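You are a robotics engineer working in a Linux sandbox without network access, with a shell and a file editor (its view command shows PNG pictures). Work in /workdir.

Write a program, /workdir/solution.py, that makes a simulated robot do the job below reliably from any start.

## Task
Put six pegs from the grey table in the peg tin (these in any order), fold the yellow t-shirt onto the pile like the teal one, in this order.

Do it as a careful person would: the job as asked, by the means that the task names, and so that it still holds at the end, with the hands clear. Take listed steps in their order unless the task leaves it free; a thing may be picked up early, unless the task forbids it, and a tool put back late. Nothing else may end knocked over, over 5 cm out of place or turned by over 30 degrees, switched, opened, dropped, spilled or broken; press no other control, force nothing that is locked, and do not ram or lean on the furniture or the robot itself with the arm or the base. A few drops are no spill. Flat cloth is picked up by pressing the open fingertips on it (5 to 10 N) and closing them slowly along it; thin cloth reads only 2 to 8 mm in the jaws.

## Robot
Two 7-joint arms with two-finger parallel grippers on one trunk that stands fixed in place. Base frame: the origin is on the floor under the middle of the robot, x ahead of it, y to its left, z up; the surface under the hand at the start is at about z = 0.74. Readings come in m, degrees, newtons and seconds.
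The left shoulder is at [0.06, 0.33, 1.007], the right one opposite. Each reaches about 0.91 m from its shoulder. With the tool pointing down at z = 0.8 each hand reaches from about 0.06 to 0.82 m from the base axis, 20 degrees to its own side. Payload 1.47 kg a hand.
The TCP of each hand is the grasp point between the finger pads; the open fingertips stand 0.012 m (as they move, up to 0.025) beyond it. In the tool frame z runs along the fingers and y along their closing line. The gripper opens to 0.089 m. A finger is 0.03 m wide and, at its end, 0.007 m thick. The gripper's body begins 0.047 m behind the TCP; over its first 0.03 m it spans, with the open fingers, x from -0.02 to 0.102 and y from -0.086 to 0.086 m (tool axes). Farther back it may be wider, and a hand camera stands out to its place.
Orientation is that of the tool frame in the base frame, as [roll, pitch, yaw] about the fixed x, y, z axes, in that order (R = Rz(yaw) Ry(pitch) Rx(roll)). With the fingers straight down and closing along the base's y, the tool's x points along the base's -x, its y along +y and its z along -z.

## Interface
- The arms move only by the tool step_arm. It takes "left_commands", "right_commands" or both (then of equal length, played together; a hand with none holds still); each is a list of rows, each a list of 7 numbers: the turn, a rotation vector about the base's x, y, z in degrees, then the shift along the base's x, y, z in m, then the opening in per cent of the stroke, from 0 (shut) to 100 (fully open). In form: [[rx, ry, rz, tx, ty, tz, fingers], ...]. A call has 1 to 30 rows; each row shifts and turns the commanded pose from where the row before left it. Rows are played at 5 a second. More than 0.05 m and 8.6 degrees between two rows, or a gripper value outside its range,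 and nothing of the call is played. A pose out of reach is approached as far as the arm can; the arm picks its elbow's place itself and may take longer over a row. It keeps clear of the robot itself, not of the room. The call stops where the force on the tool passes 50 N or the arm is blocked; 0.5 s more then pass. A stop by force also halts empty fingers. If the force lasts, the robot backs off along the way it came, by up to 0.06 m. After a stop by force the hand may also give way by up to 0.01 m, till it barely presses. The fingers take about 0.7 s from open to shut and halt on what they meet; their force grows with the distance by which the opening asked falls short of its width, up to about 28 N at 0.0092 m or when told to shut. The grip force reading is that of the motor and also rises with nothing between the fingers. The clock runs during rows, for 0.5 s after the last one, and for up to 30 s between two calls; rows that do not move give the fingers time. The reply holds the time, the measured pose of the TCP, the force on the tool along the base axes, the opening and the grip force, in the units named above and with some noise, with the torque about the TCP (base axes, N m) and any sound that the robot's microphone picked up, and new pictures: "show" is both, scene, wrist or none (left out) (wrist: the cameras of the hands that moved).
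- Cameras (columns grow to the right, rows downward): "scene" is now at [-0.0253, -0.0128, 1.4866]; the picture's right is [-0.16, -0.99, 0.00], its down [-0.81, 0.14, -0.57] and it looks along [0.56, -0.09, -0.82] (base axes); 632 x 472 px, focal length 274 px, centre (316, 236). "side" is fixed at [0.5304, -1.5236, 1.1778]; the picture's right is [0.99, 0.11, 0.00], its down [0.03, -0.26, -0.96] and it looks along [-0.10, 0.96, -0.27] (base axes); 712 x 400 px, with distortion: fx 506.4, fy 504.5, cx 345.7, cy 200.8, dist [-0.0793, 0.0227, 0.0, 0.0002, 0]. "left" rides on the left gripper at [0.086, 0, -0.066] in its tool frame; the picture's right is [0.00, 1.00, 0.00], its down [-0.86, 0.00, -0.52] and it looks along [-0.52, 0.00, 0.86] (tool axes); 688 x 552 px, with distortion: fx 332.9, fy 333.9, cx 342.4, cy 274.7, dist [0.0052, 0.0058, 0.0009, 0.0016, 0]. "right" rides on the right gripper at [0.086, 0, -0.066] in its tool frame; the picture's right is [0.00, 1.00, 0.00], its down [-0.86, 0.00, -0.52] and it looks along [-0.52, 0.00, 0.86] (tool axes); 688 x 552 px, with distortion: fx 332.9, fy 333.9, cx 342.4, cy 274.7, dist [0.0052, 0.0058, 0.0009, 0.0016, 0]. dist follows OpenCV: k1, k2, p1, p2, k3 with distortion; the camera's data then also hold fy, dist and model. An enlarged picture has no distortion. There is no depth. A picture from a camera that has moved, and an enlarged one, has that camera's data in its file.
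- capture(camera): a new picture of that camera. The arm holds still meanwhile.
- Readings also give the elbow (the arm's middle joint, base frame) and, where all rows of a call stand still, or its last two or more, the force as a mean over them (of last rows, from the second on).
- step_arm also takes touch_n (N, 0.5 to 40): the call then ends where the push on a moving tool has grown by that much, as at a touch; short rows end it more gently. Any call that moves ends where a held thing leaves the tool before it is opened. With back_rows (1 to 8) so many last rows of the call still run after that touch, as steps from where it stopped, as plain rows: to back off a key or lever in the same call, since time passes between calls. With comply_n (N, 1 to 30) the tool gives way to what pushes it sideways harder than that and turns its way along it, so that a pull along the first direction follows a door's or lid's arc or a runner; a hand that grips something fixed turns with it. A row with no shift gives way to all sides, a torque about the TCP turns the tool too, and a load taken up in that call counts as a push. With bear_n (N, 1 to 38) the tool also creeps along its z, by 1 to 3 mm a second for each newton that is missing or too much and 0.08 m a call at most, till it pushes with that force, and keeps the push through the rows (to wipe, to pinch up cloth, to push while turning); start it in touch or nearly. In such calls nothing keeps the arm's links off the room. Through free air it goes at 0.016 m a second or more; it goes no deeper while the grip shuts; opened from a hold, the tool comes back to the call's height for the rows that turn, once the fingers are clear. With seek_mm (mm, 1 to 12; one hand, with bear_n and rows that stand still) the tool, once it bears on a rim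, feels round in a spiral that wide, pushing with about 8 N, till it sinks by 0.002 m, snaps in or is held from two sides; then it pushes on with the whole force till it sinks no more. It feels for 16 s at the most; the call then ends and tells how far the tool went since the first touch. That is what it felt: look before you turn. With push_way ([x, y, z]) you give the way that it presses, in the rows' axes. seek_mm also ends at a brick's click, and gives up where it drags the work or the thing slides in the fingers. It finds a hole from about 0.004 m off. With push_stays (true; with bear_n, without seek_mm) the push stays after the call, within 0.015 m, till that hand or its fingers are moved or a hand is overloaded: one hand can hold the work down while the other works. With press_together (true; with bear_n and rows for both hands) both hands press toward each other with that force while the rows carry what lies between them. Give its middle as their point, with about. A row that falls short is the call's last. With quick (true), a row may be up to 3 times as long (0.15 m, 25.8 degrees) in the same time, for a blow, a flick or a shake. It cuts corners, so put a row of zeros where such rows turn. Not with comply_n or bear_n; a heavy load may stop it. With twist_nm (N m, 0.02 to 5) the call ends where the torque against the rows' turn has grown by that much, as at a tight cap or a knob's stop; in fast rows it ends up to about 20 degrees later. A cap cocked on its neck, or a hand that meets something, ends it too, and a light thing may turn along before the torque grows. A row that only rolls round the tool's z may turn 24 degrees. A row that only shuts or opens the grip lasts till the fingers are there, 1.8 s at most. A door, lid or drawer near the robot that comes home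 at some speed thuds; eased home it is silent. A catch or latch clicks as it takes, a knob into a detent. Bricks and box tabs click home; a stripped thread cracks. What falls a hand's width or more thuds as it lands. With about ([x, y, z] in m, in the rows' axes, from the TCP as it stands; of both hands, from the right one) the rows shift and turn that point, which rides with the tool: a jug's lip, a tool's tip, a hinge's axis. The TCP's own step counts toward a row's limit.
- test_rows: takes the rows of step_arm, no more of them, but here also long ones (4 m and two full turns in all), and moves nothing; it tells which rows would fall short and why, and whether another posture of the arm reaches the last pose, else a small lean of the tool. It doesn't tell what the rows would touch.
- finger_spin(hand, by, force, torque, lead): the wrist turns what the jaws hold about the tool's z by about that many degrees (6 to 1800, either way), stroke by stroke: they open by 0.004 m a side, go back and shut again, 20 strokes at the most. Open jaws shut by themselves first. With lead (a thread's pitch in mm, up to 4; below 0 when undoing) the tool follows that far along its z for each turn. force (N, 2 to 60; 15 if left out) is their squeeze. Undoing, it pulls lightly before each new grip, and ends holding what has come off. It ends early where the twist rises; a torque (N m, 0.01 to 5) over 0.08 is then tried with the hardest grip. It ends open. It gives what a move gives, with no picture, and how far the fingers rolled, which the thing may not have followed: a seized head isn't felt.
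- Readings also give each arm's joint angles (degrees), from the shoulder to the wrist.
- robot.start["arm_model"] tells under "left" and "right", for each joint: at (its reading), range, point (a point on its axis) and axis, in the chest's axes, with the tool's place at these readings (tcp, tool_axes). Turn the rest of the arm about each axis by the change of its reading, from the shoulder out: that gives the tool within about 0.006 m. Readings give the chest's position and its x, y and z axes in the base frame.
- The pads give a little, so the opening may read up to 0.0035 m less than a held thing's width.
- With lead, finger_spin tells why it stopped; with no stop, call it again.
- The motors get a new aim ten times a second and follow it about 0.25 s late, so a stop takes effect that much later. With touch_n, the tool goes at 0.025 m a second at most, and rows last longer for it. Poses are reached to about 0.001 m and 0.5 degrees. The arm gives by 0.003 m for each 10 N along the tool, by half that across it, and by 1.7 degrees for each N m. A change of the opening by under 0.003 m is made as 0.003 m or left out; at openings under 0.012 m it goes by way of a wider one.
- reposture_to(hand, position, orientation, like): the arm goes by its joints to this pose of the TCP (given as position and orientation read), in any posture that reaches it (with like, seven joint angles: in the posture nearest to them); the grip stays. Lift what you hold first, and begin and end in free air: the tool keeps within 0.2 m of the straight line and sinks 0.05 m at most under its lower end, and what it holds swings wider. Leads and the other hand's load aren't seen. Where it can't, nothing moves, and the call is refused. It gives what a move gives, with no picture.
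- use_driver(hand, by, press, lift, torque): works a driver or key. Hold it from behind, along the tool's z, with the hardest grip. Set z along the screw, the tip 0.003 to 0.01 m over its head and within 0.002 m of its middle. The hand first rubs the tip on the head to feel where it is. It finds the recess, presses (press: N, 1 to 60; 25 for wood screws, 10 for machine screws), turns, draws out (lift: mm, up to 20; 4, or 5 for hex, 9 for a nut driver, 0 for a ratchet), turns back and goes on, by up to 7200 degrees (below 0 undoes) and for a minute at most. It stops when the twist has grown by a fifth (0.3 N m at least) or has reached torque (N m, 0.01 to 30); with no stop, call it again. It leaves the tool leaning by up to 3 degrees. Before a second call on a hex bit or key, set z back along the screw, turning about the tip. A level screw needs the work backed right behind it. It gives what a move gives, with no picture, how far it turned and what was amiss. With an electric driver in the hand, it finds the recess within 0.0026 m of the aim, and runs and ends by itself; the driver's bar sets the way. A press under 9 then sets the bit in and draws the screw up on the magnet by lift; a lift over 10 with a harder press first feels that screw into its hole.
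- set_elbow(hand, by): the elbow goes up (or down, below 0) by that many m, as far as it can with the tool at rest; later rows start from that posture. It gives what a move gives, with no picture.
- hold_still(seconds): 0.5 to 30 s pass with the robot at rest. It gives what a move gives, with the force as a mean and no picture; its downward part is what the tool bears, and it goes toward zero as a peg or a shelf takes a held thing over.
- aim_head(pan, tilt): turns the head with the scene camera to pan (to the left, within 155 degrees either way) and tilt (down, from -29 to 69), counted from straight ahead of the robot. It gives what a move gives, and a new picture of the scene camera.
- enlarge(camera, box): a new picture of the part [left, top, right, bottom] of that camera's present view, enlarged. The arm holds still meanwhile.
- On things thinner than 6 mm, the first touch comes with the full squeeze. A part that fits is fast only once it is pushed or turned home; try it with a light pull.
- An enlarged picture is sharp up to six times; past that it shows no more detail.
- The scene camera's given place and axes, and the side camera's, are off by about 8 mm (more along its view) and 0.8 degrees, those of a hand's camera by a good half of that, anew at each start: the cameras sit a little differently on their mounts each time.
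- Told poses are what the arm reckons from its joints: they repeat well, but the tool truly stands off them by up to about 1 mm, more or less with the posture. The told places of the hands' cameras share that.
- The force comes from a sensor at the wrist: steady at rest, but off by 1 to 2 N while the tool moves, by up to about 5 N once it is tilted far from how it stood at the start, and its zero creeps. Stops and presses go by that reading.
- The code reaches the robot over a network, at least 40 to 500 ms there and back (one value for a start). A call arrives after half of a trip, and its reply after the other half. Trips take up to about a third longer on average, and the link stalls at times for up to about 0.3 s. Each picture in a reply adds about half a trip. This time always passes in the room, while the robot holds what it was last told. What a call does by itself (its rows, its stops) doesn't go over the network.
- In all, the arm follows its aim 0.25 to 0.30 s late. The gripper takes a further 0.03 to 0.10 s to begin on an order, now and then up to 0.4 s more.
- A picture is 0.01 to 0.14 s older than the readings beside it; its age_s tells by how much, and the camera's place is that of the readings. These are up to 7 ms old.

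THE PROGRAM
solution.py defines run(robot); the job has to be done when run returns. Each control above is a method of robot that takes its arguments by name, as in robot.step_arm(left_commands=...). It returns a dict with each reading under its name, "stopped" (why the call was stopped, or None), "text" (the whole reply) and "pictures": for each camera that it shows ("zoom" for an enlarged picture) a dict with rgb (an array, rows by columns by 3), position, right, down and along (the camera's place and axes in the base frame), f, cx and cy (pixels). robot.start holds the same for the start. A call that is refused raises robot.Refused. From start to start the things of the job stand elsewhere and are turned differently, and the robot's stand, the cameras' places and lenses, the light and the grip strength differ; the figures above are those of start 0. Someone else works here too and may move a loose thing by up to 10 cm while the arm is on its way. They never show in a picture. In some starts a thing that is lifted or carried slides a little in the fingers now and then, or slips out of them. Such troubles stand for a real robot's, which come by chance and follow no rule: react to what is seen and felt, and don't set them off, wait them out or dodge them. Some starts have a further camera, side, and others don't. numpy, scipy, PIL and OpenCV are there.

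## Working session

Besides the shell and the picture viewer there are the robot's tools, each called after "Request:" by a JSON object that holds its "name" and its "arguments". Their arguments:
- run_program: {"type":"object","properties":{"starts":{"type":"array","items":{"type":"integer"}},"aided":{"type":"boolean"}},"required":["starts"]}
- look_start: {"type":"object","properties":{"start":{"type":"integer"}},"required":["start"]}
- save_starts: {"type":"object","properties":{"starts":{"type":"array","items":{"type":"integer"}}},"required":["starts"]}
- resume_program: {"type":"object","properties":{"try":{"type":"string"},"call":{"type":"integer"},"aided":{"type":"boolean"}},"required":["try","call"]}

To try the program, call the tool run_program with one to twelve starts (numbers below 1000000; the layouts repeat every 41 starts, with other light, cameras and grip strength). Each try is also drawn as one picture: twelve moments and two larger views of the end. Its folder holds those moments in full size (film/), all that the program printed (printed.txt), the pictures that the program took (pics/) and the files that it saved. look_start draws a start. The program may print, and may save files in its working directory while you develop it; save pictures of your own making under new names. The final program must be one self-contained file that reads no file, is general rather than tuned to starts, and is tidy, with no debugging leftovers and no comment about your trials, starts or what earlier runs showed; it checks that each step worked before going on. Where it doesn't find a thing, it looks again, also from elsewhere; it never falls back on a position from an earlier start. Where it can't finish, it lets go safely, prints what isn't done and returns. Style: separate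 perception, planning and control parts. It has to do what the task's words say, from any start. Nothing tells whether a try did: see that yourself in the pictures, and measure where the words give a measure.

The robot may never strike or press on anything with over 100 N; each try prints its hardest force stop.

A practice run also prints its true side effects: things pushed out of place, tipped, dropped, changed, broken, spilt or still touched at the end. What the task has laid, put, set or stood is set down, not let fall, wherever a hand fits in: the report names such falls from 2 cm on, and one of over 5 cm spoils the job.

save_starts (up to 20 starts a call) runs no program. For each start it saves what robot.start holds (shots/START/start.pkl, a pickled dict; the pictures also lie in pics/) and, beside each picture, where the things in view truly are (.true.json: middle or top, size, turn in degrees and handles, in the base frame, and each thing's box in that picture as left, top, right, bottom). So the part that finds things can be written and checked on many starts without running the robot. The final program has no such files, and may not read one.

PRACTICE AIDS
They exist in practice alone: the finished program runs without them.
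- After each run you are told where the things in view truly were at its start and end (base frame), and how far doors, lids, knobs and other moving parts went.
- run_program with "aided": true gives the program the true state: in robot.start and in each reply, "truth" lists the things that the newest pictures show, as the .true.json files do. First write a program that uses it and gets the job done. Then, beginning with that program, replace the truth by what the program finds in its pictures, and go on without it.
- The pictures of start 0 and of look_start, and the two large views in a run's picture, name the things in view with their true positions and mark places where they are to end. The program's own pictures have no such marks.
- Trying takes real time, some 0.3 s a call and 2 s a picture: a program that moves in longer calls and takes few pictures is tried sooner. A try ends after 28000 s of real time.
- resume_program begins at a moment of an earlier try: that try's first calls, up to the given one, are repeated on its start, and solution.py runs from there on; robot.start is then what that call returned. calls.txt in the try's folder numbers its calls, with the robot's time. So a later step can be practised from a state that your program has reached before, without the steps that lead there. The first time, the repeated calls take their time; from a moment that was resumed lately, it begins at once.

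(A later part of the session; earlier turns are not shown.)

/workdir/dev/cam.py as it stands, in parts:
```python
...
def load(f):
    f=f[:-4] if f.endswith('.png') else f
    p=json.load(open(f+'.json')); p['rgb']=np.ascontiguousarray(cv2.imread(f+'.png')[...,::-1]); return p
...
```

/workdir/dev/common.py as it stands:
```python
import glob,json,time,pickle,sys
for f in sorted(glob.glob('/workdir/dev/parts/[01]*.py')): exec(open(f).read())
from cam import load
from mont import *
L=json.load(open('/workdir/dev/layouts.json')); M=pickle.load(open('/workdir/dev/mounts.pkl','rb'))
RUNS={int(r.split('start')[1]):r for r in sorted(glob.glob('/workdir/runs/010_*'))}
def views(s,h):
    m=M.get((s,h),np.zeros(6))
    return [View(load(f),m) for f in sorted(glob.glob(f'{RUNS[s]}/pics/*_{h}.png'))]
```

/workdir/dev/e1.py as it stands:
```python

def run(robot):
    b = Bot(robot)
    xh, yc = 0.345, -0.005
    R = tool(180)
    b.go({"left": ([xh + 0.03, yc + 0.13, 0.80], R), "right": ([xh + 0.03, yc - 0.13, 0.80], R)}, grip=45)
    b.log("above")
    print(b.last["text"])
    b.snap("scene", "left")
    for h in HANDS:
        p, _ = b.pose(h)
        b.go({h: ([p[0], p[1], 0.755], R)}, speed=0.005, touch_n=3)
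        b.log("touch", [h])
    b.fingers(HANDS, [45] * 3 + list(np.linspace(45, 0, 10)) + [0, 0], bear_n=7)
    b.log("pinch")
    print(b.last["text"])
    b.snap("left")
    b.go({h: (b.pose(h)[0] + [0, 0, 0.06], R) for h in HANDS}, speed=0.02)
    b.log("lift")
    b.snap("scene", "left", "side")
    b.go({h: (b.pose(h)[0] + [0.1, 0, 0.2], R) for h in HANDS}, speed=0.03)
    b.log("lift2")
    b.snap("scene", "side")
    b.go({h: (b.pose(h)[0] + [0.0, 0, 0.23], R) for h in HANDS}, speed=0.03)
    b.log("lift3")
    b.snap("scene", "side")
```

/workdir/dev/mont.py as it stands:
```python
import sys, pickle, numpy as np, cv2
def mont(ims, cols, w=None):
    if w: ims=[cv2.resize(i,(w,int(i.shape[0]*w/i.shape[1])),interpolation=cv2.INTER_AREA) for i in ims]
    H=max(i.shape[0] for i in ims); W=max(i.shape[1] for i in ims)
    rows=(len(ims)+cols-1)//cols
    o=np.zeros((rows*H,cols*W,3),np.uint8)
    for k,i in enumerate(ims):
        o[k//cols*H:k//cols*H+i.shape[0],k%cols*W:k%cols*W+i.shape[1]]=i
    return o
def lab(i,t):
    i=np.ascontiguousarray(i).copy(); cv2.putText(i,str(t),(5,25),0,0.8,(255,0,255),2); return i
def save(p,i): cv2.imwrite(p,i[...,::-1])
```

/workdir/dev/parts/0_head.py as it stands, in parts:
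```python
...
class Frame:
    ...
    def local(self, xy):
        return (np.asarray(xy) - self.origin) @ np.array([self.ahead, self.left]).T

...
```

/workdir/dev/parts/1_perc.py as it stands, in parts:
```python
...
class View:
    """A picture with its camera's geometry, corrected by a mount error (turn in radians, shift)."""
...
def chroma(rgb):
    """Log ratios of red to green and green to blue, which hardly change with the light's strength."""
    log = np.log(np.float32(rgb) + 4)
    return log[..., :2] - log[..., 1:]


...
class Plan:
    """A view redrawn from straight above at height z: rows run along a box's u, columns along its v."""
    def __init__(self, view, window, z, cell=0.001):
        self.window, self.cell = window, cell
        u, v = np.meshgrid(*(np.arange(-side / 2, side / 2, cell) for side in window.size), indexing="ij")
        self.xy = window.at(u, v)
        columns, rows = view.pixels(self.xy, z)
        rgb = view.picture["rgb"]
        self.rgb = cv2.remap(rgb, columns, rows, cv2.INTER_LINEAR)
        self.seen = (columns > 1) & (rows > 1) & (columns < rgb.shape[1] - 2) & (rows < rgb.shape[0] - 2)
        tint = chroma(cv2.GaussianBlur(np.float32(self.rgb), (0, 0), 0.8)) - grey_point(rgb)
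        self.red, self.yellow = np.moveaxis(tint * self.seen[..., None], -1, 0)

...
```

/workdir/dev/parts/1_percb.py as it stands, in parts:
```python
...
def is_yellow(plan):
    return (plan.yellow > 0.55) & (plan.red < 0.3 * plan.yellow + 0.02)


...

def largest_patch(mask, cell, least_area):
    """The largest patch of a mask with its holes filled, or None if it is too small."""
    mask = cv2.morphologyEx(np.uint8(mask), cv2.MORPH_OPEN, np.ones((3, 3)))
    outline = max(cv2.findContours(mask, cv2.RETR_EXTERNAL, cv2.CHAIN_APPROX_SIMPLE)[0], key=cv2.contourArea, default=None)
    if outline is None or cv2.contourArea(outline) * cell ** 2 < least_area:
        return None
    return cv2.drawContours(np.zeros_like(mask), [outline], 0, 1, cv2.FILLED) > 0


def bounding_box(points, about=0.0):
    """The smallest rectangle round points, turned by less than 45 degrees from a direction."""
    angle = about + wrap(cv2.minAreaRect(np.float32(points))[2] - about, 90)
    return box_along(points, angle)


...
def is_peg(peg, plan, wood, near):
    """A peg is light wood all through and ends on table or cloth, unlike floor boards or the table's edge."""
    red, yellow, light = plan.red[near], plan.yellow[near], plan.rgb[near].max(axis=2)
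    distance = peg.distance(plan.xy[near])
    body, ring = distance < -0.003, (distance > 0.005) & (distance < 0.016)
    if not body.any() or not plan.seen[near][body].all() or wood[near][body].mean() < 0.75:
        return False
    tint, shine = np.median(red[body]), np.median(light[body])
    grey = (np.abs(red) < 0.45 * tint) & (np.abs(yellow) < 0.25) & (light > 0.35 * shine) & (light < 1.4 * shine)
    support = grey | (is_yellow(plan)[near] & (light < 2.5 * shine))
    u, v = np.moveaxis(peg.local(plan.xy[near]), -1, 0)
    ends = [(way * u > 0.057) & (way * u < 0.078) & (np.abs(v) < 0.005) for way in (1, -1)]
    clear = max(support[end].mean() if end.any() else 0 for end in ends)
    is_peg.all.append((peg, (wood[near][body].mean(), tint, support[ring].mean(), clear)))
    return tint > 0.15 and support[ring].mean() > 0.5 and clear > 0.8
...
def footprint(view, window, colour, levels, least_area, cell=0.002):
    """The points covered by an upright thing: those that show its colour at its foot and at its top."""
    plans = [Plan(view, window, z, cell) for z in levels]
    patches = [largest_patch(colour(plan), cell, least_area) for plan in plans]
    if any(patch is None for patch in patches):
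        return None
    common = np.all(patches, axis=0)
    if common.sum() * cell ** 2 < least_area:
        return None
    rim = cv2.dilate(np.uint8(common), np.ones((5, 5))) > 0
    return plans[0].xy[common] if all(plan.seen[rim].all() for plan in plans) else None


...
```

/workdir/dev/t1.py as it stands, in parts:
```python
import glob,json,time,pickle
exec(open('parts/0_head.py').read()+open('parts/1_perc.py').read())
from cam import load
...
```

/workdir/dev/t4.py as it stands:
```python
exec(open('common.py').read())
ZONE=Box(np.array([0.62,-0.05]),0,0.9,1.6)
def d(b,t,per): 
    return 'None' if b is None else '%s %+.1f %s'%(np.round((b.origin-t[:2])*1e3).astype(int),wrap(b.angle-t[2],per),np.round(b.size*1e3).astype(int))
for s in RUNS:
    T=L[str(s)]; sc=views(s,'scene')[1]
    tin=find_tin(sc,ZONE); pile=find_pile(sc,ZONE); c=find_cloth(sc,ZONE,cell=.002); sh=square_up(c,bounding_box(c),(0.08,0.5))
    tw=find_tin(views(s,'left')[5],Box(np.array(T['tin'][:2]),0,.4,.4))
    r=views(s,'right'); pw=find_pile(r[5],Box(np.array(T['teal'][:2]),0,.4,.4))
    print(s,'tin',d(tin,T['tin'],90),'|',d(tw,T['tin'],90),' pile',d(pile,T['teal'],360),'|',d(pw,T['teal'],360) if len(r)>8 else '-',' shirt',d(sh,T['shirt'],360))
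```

```bash
cd /workdir/dev; python3 - <<'E'
s=open('parts/1_percb.py').read()
s=s.replace('''    return (plan.yellow > 0.55) & (plan.red < 0.3 * plan.yellow + 0.02)
''','''    """Yellow cloth; brown floor has much the same hue, but is darker."""
    hue = (plan.yellow > 0.55) & (plan.red < 0.29 * plan.yellow + 0.02)
    return hue & (plan.light > 0.3 * np.percentile(plan.light[hue], 97)) if hue.any() else hue
''')
a=s.index('def largest_patch'); b=s.index('def bounding_box')
s=s[:a]+'''def brightest_patch(plan, mask, least_area):
    """The brightest large patch of a mask with its holes filled, or None."""
    mask = cv2.morphologyEx(np.uint8(mask), cv2.MORPH_OPEN, np.ones((3, 3)))
    outlines = cv2.findContours(mask, cv2.RETR_EXTERNAL, cv2.CHAIN_APPROX_SIMPLE)[0]
    patches = [cv2.drawContours(np.zeros_like(mask), [outline], 0, 1, cv2.FILLED) > 0
               for outline in outlines if cv2.contourArea(outline) * plan.cell ** 2 > least_area]
    return max(patches, key=lambda patch: plan.light[patch].mean(), default=None)


'''+s[b:]
s=s.replace("largest_patch(colour(plan), cell, least_area)","brightest_patch(plan, colour(plan), least_area)").replace("plan.rgb[near].max(axis=2)","plan.light[near]")
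open('parts/1_percb.py','w').write(s)
s=open('parts/1_perc.py').read()
s=s.replace("        tint = chroma(cv2.Gauss","        self.light = np.float32(self.rgb.max(axis=2))\n        tint = chroma(cv2.Gauss")
open('parts/1_perc.py','w').write(s)
E
python3 t4.py
```

```text
12 tin [-19  -5] -1.4 [169 157] | [3 2] +0.0 [160 151]  pile [-25  11] -0.9 [213 179] | -  shirt [-24   7] -0.7 [429 490]
14 tin [-7 -2] -0.9 [149 162] | [1 3] +4.7 [146 157]  pile [-22   2] -0.0 [208 171] | [-3  1] +1.4 [215 177]  shirt [-21   1] -0.0 [434 492]
17 tin [ 1 17] -0.8 [157 165] | [-1  2] +1.4 [148 158]  pile [-17  17] -0.5 [210 170] | [-1  0] +0.5 [209 173]  shirt [-14  15] +0.0 [440 496]
18 tin [1 5] -0.4 [151 157] | [0 0] -0.4 [150 159]  pile [-11  15] +0.9 [208 174] | [-2  1] +0.9 [214 177]  shirt [-10   8] +0.0 [432 489]
20 tin [ 3 20] -0.3 [152 161] | [0 0] -1.1 [148 160]  pile [-12  20] +2.2 [211 177] | [-1  2] +0.7 [214 177]  shirt [-13  18] +0.0 [442 498]
21 tin [ 26 -12] +0.3 [162 181] | [-1  1] -0.7 [150 161]  pile [ 16 -15] -0.7 [220 179] | [-2  0] -0.0 [214 177]  shirt [ 14 -11] -0.0 [448 502]
22 tin [-14   1] +1.4 [157 146] | [2 2] +0.6 [158 150]  pile [-13   0] +1.0 [209 172] | -  shirt [-21   3] +0.0 [434 492]
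37 tin [11  5] +0.5 [153 159] | [1 0] +0.5 [147 158]  pile [3 4] +1.3 [212 178] | [-1  2] +0.8 [215 178]  shirt [-2  3] +0.0 [440 496]
38 tin [-15  -9] +1.5 [163 163] | [2 1] -0.4 [152 162]  pile [ 9 -9] -0.4 [219 179] | [-1  1] +0.9 [214 178]  shirt [-11  -5] +0.8 [435 494]
6 tin [ 6 23] +0.0 [152 162] | [1 3] +0.0 [146 158]  pile [ 7 20] +2.6 [213 174] | [0 1] +1.8 [214 177]  shirt [ 1 21] +1.1 [444 498]
7 tin [19 -3] -0.1 [151 159] | [1 0] -0.3 [148 159]  pile [ 12 -22] +0.1 [217 178] | [-1  2] +0.8 [212 176]  shirt [  7 -13] +0.0 [450 508]
8 tin [10  3] +0.0 [164 166] | [ 2 -2] +0.0 [148 160]  pile None | [-3  0] +0.9 [217 181]  shirt [-4  9] -0.7 [437 494]
```

```bash
cd /workdir/dev; cat > t5.py <<'E'
exec(open('common.py').read())
ims=[]
def draw(P,box,col):
    c=(P.window.local(box.corners)+P.window.size/2)/P.cell
    cv2.polylines(P.rgb,[np.int32(c[:,::-1].round())],True,col,1)
for s in (21,37):
    T=L[str(s)]; r=views(s,'right'); w=Box(np.array(T['teal'][:2]),T['teal'][2],.3,.3)
    P=Plan(r[5],w,0.032,0.0007); draw(P,Box(w.origin,w.angle,.229,.189),(255,0,0)); ims.append(P.rgb[::-1,::-1])
v=View(load('../runs/009_start21/pics/036_right.png')); w=Box(np.array([.522,-.259]),4,.3,.3)
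P=Plan(v,w,0.06,0.0007); draw(P,Box(w.origin,w.angle,.229,.189),(255,0,0)); ims.append(P.rgb[::-1,::-1])
save('m0.png',mont(ims,3))
E
python3 t5.py; grep -h -o "{[^{]*folded blue[^}]*}" ../runs/010_start21/log.txt | head -1; python3 -c "
import json;print([t for t in json.load(open('/workdir/shots/21/pics/000_scene.true.json'))['things'] if 'tin' in t['name']])"
```

```text
{"name": "folded blue t-shirt", "centre": [0.535, -0.252, 0.75], "size": [0.189, 0.229, 0.021], "yaw": -89.0, "tilt": 0, "foot_top_z": [0.738, 0.762]}
[{'name': 'peg tin', 'top': [0.724, 0.584, 0.744], 'size': [0.154, 0.144], 'yaw': 57.0}, {'name': 'peg tin', 'centre': [0.724, 0.584, 0.765], 'size': [0.16, 0.15, 0.05], 'yaw': 57.0, 'tilt': 0, 'foot_top_z': [0.74, 0.79], 'box': [164, 136, 223, 183]}]
```

View /workdir/dev/m0.png

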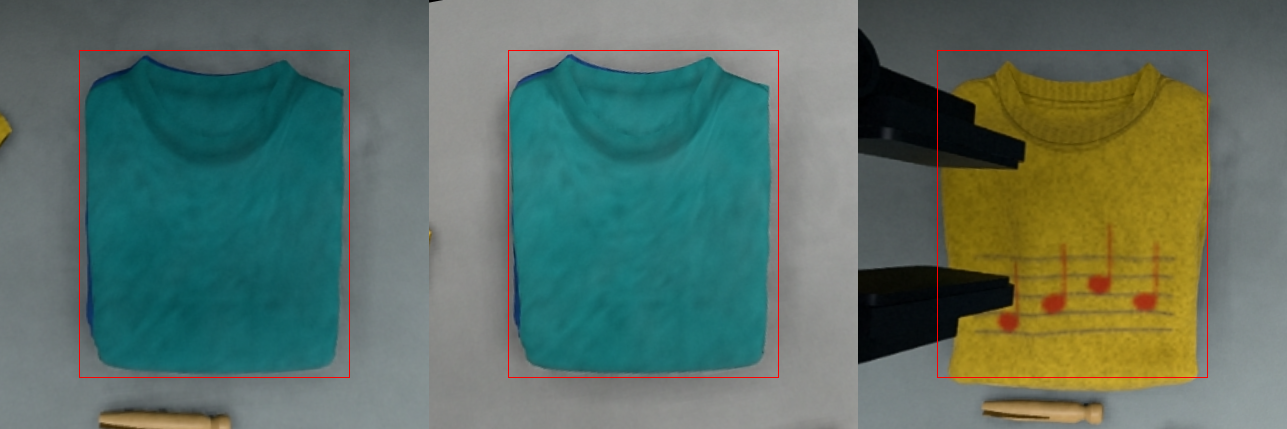

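```bash
cd /workdir; grep -n "test_rows" -A3 dev/e1.py dev/e2.py | head -20; grep -i -h "short\|would\|reach" runs/004_start7/printed.txt runs/005_start3/printed.txt | cut -c1-420 | head -8; grep -v "^T[123]" runs/009_start21/log.txt | cut -c1-200
```

```text
wall 1798119449.7663496 21 {'open': 50, 'press': 7, 'slide': 1, 'hemlift': 0.105, 'W': 0.18, 'drag2': 0.0, 'mid': 0.205, 'open3': 60, 'off': 0.06, 'onpile': 1}
[20.5s real 230] pinch stop=None
     l [0.2733, 0.069, 0.7428] [-180.0, -0.0, -0.0] F [0.1, -1.0, 6.2] o 0.0041 8.0 q [39, 1, 12, 156, 0, 23, -130]
     r [0.6278, 0.0726, 0.7425] [0.0, 1.0, 1.0] F [-0.2, -0.5, 6.9] o 0.0041 28.0 q [42, 60, -12, 59, 12, 61, 30]
[24.9s real 306] down stop=None
     l [0.2699, 0.0612, 0.7489] [-180.0, -0.0, 0.0] F [0.0, 0.3, 0.1] o 0.0041 8.0 q [40, 0, 12, 155, 0, 25, -128]
     r [0.6245, 0.059, 0.7465] [-0.0, -1.0, -0.0] F [-0.6, 0.5, 0.6] o 0.0041 27.8 q [40, 58, -11, 61, 10, 62, 30]
[30.8s real 367] pinch stop=None
     l [0.2733, 0.1954, 0.7427] [-180.0, 0.0, -0.0] F [1.1, 0.9, 4.5] o 0.0037 27.8 q [33, -14, -1, 173, 0, 21, -148]
     r [0.631, 0.1993, 0.7496] [0.0, 31.0, 0.0] F [-0.8, 0.3, 7.1] o 0.0059 3.4 q [63, 66, -26, 61, -2, 36, 56]
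[35.1s real 428] down stop=None
     l [0.2697, 0.209, 0.7498] [-180.0, -0.0, -0.0] F [-0.1, -0.7, 1.3] o 0.0037 27.9 q [32, -19, -3, 174, -2, 24, -148]
     r [0.626, 0.207, 0.7499] [-0.0, 26.0, -0.0] F [-1.6, -1.6, 7.2] o 0.0037 27.8 q [59, 68, -21, 52, -1, 45, 54]
[39.1s real 455] strip stop=None
     l [0.2873, 0.1681, 0.9907] [-180.0, -0.0, 0.0] F [0.2, -0.1, -0.7] o 0.0263 0.1 q [34, -40, 1, 143, 1, 77, -145]
     r [0.5369, -0.0805, 0.9631] [0.0, 1.0, 0.0] F [0.1, -0.1, 0.3] o 0.0266 0.1 q [48, 13, -22, 99, 5, 69, 24]
[52.7s real 536] pinch stop=None
     l [0.4438, 0.1938, 0.7459] [90.0, 0.0, -8.0] F [0.3, -0.5, 6.0] o 0.007 20.4 q [-29, 13, 44, 145, -4, 23, 107]
     r [0.4431, 0.0764, 0.7464] [-90.0, 0.0, 8.0] F [0.6, 0.5, 7.1] o 0.0085 17.7 q [59, 30, -14, 114, 24, 33, 118]
[59.2s real 618] over stop=None
     l [0.6535, -0.1899, 1.0433] [94.0, 20.0, -25.0] F [0.1, 0.2, -0.5] o 0.007 19.6 q [20, 47, 40, 52, -27, 56, 144]
     r [0.662, -0.3078, 1.044] [-86.0, -1.0, 8.0] F [0.2, 0.0, 0.1] o 0.0081 16.1 q [15, 31, -26, 61, 21, 92, 78]
[63.8s real 691] down stop=None
     l [0.4227, -0.2057, 0.7987] [94.0, 1.0, -8.0] F [0.8, -0.1, 1.2] o 0.007 19.1 q [25, 45, 38, 89, -29, 49, 165]
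     r [0.4312, -0.3262, 0.7977] [-86.0, -1.0, 8.0] F [0.6, 0.5, 1.1] o 0.0081 16.5 q [27, -3, -31, 147, 11, 37, 74]
[68.9s real 724] end stop=None
     l [0.3995, 0.399, 1.0415] [90.0, 0.0, -0.0] F [0.0, 0.2, 0.1] o 0.0259 0.1 q [-25, -26, 10, 126, 5, 80, 73]
     r [0.5189, -0.2661, 0.99] [-90.0, -0.0, -20.0] F [-0.1, -0.4, -0.2] o 0.0266 0.0 q [29, 2, -11, 108, -19, 78, 113]grep: runs/004_start7/printed.txt: No such file or directory
```

```bash
cd /workdir; ls; ls dev dev/parts; wc -l dev/parts/*; cat dev/parts/0_head.py; cat dev/parts/1_perc.py
```

```text
dev
pics
runs
shots
solution.py
start0
dev:
base.py
cam.py
colstat.py
common.py
e1.py
e2.py
e3.py
e4.py
e5.py
ids.py
lay.py
layouts.json
load.txt
log.txt
m0.png
m1.png
mock.py
mont.py
mounts.pkl
multi.py
parts
show.py
t1.py
t2.py
t3.py
t4.py
t5.py

dev/parts:
0_head.py
1_perc.py
1_percb.py
   90 dev/parts/0_head.py
  105 dev/parts/1_perc.py
  148 dev/parts/1_percb.py
  343 total
"""Put six pegs in the peg tin, then fold the yellow t-shirt onto the pile.

Lengths are in metres and angles in degrees, in the base frame unless a Frame is named.
"""
from dataclasses import dataclass, replace

import cv2
import numpy as np
from scipy.optimize import least_squares
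from scipy.spatial.transform import Rotation
from scipy.stats import theilslopes

HANDS = ("left", "right")
SIDE = {"left": 1.0, "right": -1.0}
SHOULDER = {hand: np.array([0.06, 0.33 * SIDE[hand], 1.007]) for hand in HANDS}
STROKE = 0.0888
TIP = 0.0245  # how far nearly shut fingertips stand beyond the TCP

TABLE = 0.74
PEG_COUNT = 6
PEG_LENGTH, PEG_WIDTH = 0.098, 0.015
TIN_HEIGHT = 0.05
PILE_HEIGHT = 0.042


class Trouble(Exception):
    """A step did not work."""


# ------------------------------------------------------------------ geometry

def wrap(angle, period=360.0):
    return (angle + period / 2) % period - period / 2


def unit(angle):
    return np.array([np.cos(np.radians(angle)), np.sin(np.radians(angle))])


def heading(vector):
    return float(np.degrees(np.arctan2(vector[1], vector[0])))


def norm(vector):
    return float(np.linalg.norm(vector))


@dataclass(frozen=True)
class Frame:
    """A place on the table with a direction: u runs ahead, v to the left."""
    origin: np.ndarray
    angle: float = 0.0

    @property
    def ahead(self):
        return unit(self.angle)

    @property
    def left(self):
        return unit(self.angle + 90)

    def at(self, u, v=0.0):
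        return self.origin + np.multiply.outer(u, self.ahead) + np.multiply.outer(v, self.left)

    def local(self, xy):
        return (np.asarray(xy) - self.origin) @ np.array([self.ahead, self.left]).T

    def moved(self, u=0.0, v=0.0, turn=0.0):
        return replace(self, origin=self.at(u, v), angle=self.angle + turn)


@dataclass(frozen=True)
class Box(Frame):
    """A rectangle about the origin of a frame."""
    length: float = 0.0
    width: float = 0.0

    @property
    def size(self):
        return np.array([self.length, self.width])

    @property
    def corners(self):
        return self.at(np.array([1, 1, -1, -1]) * self.length / 2, np.array([1, -1, -1, 1]) * self.width / 2)

    def distance(self, xy):
        """Distance of points from the rectangle, below zero inside it."""
        beyond = np.abs(self.local(xy)) - self.size / 2
        return np.linalg.norm(np.maximum(beyond, 0), axis=-1) + np.minimum(beyond.max(axis=-1), 0)


# ---------------------------------------------------------------- perception

class View:
    """A picture with its camera's geometry, corrected by a mount error (turn in radians, shift)."""

    def __init__(self, picture, mount=np.zeros(6)):
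        self.picture = picture
        told = Rotation.from_matrix([picture["right"], picture["down"], picture["along"]])
        self.axes = (Rotation.from_rotvec(mount[:3]) * told).as_matrix()
        self.place = np.array(picture["position"]) + told.inv().apply(mount[3:])

    def rays(self, xy, z):
        """Points at height z over the table, in the camera's axes."""
        return (np.concatenate([xy, np.full_like(xy[..., :1], TABLE + z)], -1) - self.place) @ self.axes.T

    def ground(self, rays, z):
        """Where rays in the camera's axes meet the level z."""
        rays = rays @ self.axes
        return self.place[:2] + rays[:, :2] * ((TABLE + z - self.place[2]) / rays[:, 2:])

    def pixels(self, xy, z):
        rays, picture = self.rays(xy, z), self.picture
        x, y = np.moveaxis(np.clip(rays[..., :2] / np.maximum(rays[..., 2:], 1e-3), -3, 3), -1, 0)
        k1, k2, p1, p2, k3 = picture.get("dist", (0,) * 5)
        r2 = x * x + y * y
        gain = 1 + r2 * (k1 + r2 * (k2 + r2 * k3))
        column = x * gain + 2 * p1 * x * y + p2 * (r2 + 2 * x * x)
        row = y * gain + 2 * p2 * x * y + p1 * (r2 + 2 * y * y)
        return (np.float32(column * picture["f"] + picture["cx"]),
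                np.float32(row * picture.get("fy", picture["f"]) + picture["cy"]))


def chroma(rgb):
    """Log ratios of red to green and green to blue, which hardly change with the light's strength."""
    log = np.log(np.float32(rgb) + 4)
    return log[..., :2] - log[..., 1:]


def grey_point(rgb):
    """The colour cast of a picture, read off its grey parts."""
    small = cv2.resize(rgb, None, fx=0.25, fy=0.25, interpolation=cv2.INTER_AREA).reshape(-1, 3)
    tint = chroma(small)
    grey = (np.linalg.norm(tint, axis=1) < 0.28) & (small.max(axis=1) > 25) & (small.max(axis=1) < 245)
    return np.median(tint[grey], axis=0) if grey.sum() > 300 else np.zeros(2)


class Plan:
    """A view redrawn from straight above at height z: rows run along a box's u, columns along its v."""

    def __init__(self, view, window, z, cell=0.001):
        self.window, self.cell = window, cell
        u, v = np.meshgrid(*(np.arange(-side / 2, side / 2, cell) for side in window.size), indexing="ij")
        self.xy = window.at(u, v)
        columns, rows = view.pixels(self.xy, z)
        rgb = view.picture["rgb"]
        self.rgb = cv2.remap(rgb, columns, rows, cv2.INTER_LINEAR)
        self.seen = (columns > 1) & (rows > 1) & (columns < rgb.shape[1] - 2) & (rows < rgb.shape[0] - 2)
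        self.light = np.float32(self.rgb.max(axis=2))
        tint = chroma(cv2.GaussianBlur(np.float32(self.rgb), (0, 0), 0.8)) - grey_point(rgb)
        self.red, self.yellow = np.moveaxis(tint * self.seen[..., None], -1, 0)

    def place(self, cells):
        """Places of (row, column) pairs."""
        local = np.asarray(cells) * self.cell - self.window.size / 2
        return self.window.at(local[..., 0], local[..., 1])


def calibrate(pictures, window):
    """The mount error of a hand camera that makes its pictures of the flat shirt agree."""
    level = 0.004
    sift = cv2.SIFT_create(3000, contrastThreshold=0.02)
    views, marks = [View(picture) for picture in pictures], []
    for view in views:
        plan = Plan(view, window, level)
        cloth = cv2.dilate(np.uint8(plan.yellow > 0.7), np.ones((5, 5))) & cv2.erode(np.uint8(plan.seen), np.ones((15, 15)))
        grey = cv2.createCLAHE(3.0).apply(plan.rgb[..., 1])
        points, codes = sift.detectAndCompute(grey, cloth)
        marks.append((plan.place([point.pt[::-1] for point in points]) if len(points) > 1 else None, codes))
    pairs = []
    for i, (first, first_codes) in enumerate(marks):
        for j, (second, second_codes) in enumerate(marks[:i]):
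            if first is None or second is None:
                continue
            near = np.uint8(np.linalg.norm(first[:, None] - second, axis=2) < 0.03)
            found = [(two[0].queryIdx, two[0].trainIdx)
                     for two in cv2.BFMatcher().knnMatch(first_codes, second_codes, 2, mask=near)
                     if len(two) == 2 and two[0].distance < 0.7 * two[1].distance]
            if len(found) >= 10:
                a, b = np.transpose(found)
                pairs.append((i, views[i].rays(first[a], level), j, views[j].rays(second[b], level)))
    if len(pairs) < 2:
        return None
    spread = np.array([0.008] * 3 + [0.004] * 3)

    def misfit(mount, ):
        views = [View(picture, mount) for picture in pictures]
        gaps = [(views[i].ground(a, level) - views[j].ground(b, level)).ravel() for i, a, j, b in pairs]
        return np.concatenate([*gaps, 0.001 * mount / spread])

    mount = np.zeros(6)
    for scale in (0.004, 0.001):
        mount = least_squares(misfit, mount, loss="cauchy", f_scale=scale, x_scale=spread).x
    calibrate.info = ([len(p[1]) for p in pairs], np.percentile(np.abs(misfit(mount)), [50, 80]))
    return mount if np.median(np.abs(misfit(mount))) < 0.0015 else None
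```

```bash
cd /workdir; cat dev/parts/1_percb.py
```

```text
def ramp(value, low, high):
    return np.clip((value - low) / (high - low), 0, 1)


def is_yellow(plan):
    """Yellow cloth; brown floor has much the same hue, but is darker."""
    hue = (plan.yellow > 0.55) & (plan.red < 0.29 * plan.yellow + 0.02)
    return hue & (plan.light > 0.3 * np.percentile(plan.light[hue], 97)) if hue.any() else hue


def is_teal(plan):
    return (plan.red < -0.45) & (plan.yellow > -0.28)


def is_red(plan):
    return (plan.red > 0.75) & (plan.red > 0.9 * plan.yellow)


def woodiness(plan):
    share = plan.red / np.maximum(plan.yellow, 0.05)
    wood = ramp(plan.red, 0.09, 0.19) * ramp(plan.yellow, 0.1, 0.2) * ramp(share, 0.25, 0.33) * ramp(plan.red, 0.75, 0.55)
    return cv2.morphologyEx(np.float32(wood), cv2.MORPH_CLOSE, np.ones((3, 3)))


def brightest_patch(plan, mask, least_area):
    """The brightest large patch of a mask with its holes filled, or None."""
    mask = cv2.morphologyEx(np.uint8(mask), cv2.MORPH_OPEN, np.ones((3, 3)))
    outlines = cv2.findContours(mask, cv2.RETR_EXTERNAL, cv2.CHAIN_APPROX_SIMPLE)[0]
    patches = [cv2.drawContours(np.zeros_like(mask), [outline], 0, 1, cv2.FILLED) > 0
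               for outline in outlines if cv2.contourArea(outline) * plan.cell ** 2 > least_area]
    return max(patches, key=lambda patch: plan.light[patch].mean(), default=None)


def bounding_box(points, about=0.0):
    """The smallest rectangle round points, turned by less than 45 degrees from a direction."""
    angle = about + wrap(cv2.minAreaRect(np.float32(points))[2] - about, 90)
    return box_along(points, angle)


def box_along(points, angle):
    frame = Frame(np.zeros(2), angle)
    local = frame.local(points)
    low, high = np.percentile(local, [0.1, 99.9], axis=0)
    return Box(frame.at(*(low + high) / 2), angle, *(high - low))


def find_pegs(view, window):
    """The pegs that lie in a window, on the table or on cloth."""
    plan = Plan(view, window, PEG_WIDTH / 2 + 0.001, 0.002)
    wood = np.where(plan.seen, woodiness(plan), 0.6).astype(np.float32)
    steps = np.arange(-38, 39) * plan.cell
    around = np.dstack(np.meshgrid(steps, steps, indexing="ij"))
    angles = np.arange(0, 180, 7.5)
    scores = []
    for angle in angles:
        along, across = np.moveaxis(np.abs(Frame(np.zeros(2), angle).local(around)), -1, 0)
        body = (along < 0.044) & (across < 0.005)
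        flanks = (along < 0.044) & (across > 0.012) & (across < 0.018)
        ends = (along > 0.057) & (along < 0.073) & (across < 0.007)
        kernel = body / body.sum() - 0.8 * flanks / flanks.sum() - ends / ends.sum()
        scores.append(cv2.filter2D(wood, -1, np.float32(kernel), borderType=cv2.BORDER_REPLICATE))
    best, turn = np.max(scores, axis=0), angles[np.argmax(scores, axis=0)]
    pegs = []
    while best.max() > 0.5:
        row, column = np.unravel_index(best.argmax(), best.shape)
        near = np.s_[max(row - 40, 0):row + 41, max(column - 40, 0):column + 41]
        peg = Box(plan.xy[row, column], window.angle + turn[row, column], PEG_LENGTH, PEG_WIDTH)
        best[near][peg.distance(plan.xy[near]) < 0.004] = 0
        for _ in range(2):
            peg = centre_peg(peg, plan.xy[near], wood[near])
        if is_peg(peg, plan, wood, near) and all(norm(peg.origin - other.origin) > 0.012 for other in pegs):
            pegs.append(peg)
    return pegs


def is_peg(peg, plan, wood, near):
    """A peg is light wood all through and ends on table or cloth, unlike floor boards or the table's edge."""
    red, yellow, light = plan.red[near], plan.yellow[near], plan.light[near]
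    distance = peg.distance(plan.xy[near])
    body, ring = distance < -0.003, (distance > 0.005) & (distance < 0.016)
    if not body.any() or not plan.seen[near][body].all() or wood[near][body].mean() < 0.75:
        return False
    tint, shine = np.median(red[body]), np.median(light[body])
    grey = (np.abs(red) < 0.45 * tint) & (np.abs(yellow) < 0.25) & (light > 0.35 * shine) & (light < 1.4 * shine)
    support = grey | (is_yellow(plan)[near] & (light < 2.5 * shine))
    u, v = np.moveaxis(peg.local(plan.xy[near]), -1, 0)
    ends = [(way * u > 0.057) & (way * u < 0.078) & (np.abs(v) < 0.005) for way in (1, -1)]
    clear = max(support[end].mean() if end.any() else 0 for end in ends)
    is_peg.all.append((peg, (wood[near][body].mean(), tint, support[ring].mean(), clear)))
    return tint > 0.15 and support[ring].mean() > 0.5 and clear > 0.8
is_peg.all = []


def centre_peg(peg, xy, wood):
    inside = (peg.distance(xy) < 0.004) & (wood > 0.3)
    if inside.sum() < 20:
        return peg
    centre = np.average(xy[inside], axis=0, weights=wood[inside])
    axis = np.linalg.eigh(np.cov(xy[inside].T, aweights=wood[inside]))[1][:, 1]
    return replace(peg, origin=centre, angle=heading(axis))


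def footprint(view, window, colour, levels, least_area, cell=0.002):
    """The points covered by an upright thing: those that show its colour at its foot and at its top."""
    plans = [Plan(view, window, z, cell) for z in levels]
    patches = [brightest_patch(plan, colour(plan), least_area) for plan in plans]
    if any(patch is None for patch in patches):
        return None
    common = np.all(patches, axis=0)
    if common.sum() * cell ** 2 < least_area:
        return None
    rim = cv2.dilate(np.uint8(common), np.ones((5, 5))) > 0
    return plans[0].xy[common] if all(plan.seen[rim].all() for plan in plans) else None


def find_tin(view, window):
    points = footprint(view, window, is_red, (0.01, TIN_HEIGHT), 0.01)
    tin = points is not None and bounding_box(points)
    return tin if tin and 0.125 < tin.size.min() and tin.size.max() < 0.19 else None


def find_pile(view, window):
    """The teal shirt on top of the pile; u points to its collar."""
    points = footprint(view, window, is_teal, (PILE_HEIGHT - 0.014, PILE_HEIGHT - 0.006), 0.025, 0.001)
    pile = points is not None and square_up(points, bounding_box(points, window.angle), (0.1, 0.7))
    return pile if pile and 0.2 < pile.length < 0.27 and 0.165 < pile.width < 0.22 else None


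def side_lines(points, box, span):
    """The right and left edges of a patch, over a span of the box's length, as lines v = a u + b."""
    u, v = box.local(points).T
    stations = (np.linspace(*span, 20) - 0.5) * box.length
    slices = [(station, v[np.abs(u - station) < 0.002]) for station in stations]
    edges = np.array([(station, cut.min(), cut.max()) for station, cut in slices if len(cut)])
    return [np.array(theilslopes(edges[:, side], edges[:, 0], method="joint")[:2]) for side in (1, 2)]


def square_up(points, box, span):
    """The box round points that runs along their two straight sides."""
    right, left = side_lines(points, box, span)
    return box_along(points, box.angle + np.degrees(np.arctan((right[0] + left[0]) / 2)))


def find_cloth(view, window, level=0.004, cell=0.001):
    """The points covered by the yellow shirt, if all of it is in view."""
    return footprint(view, window, is_yellow, (level,), 0.02, cell)
```

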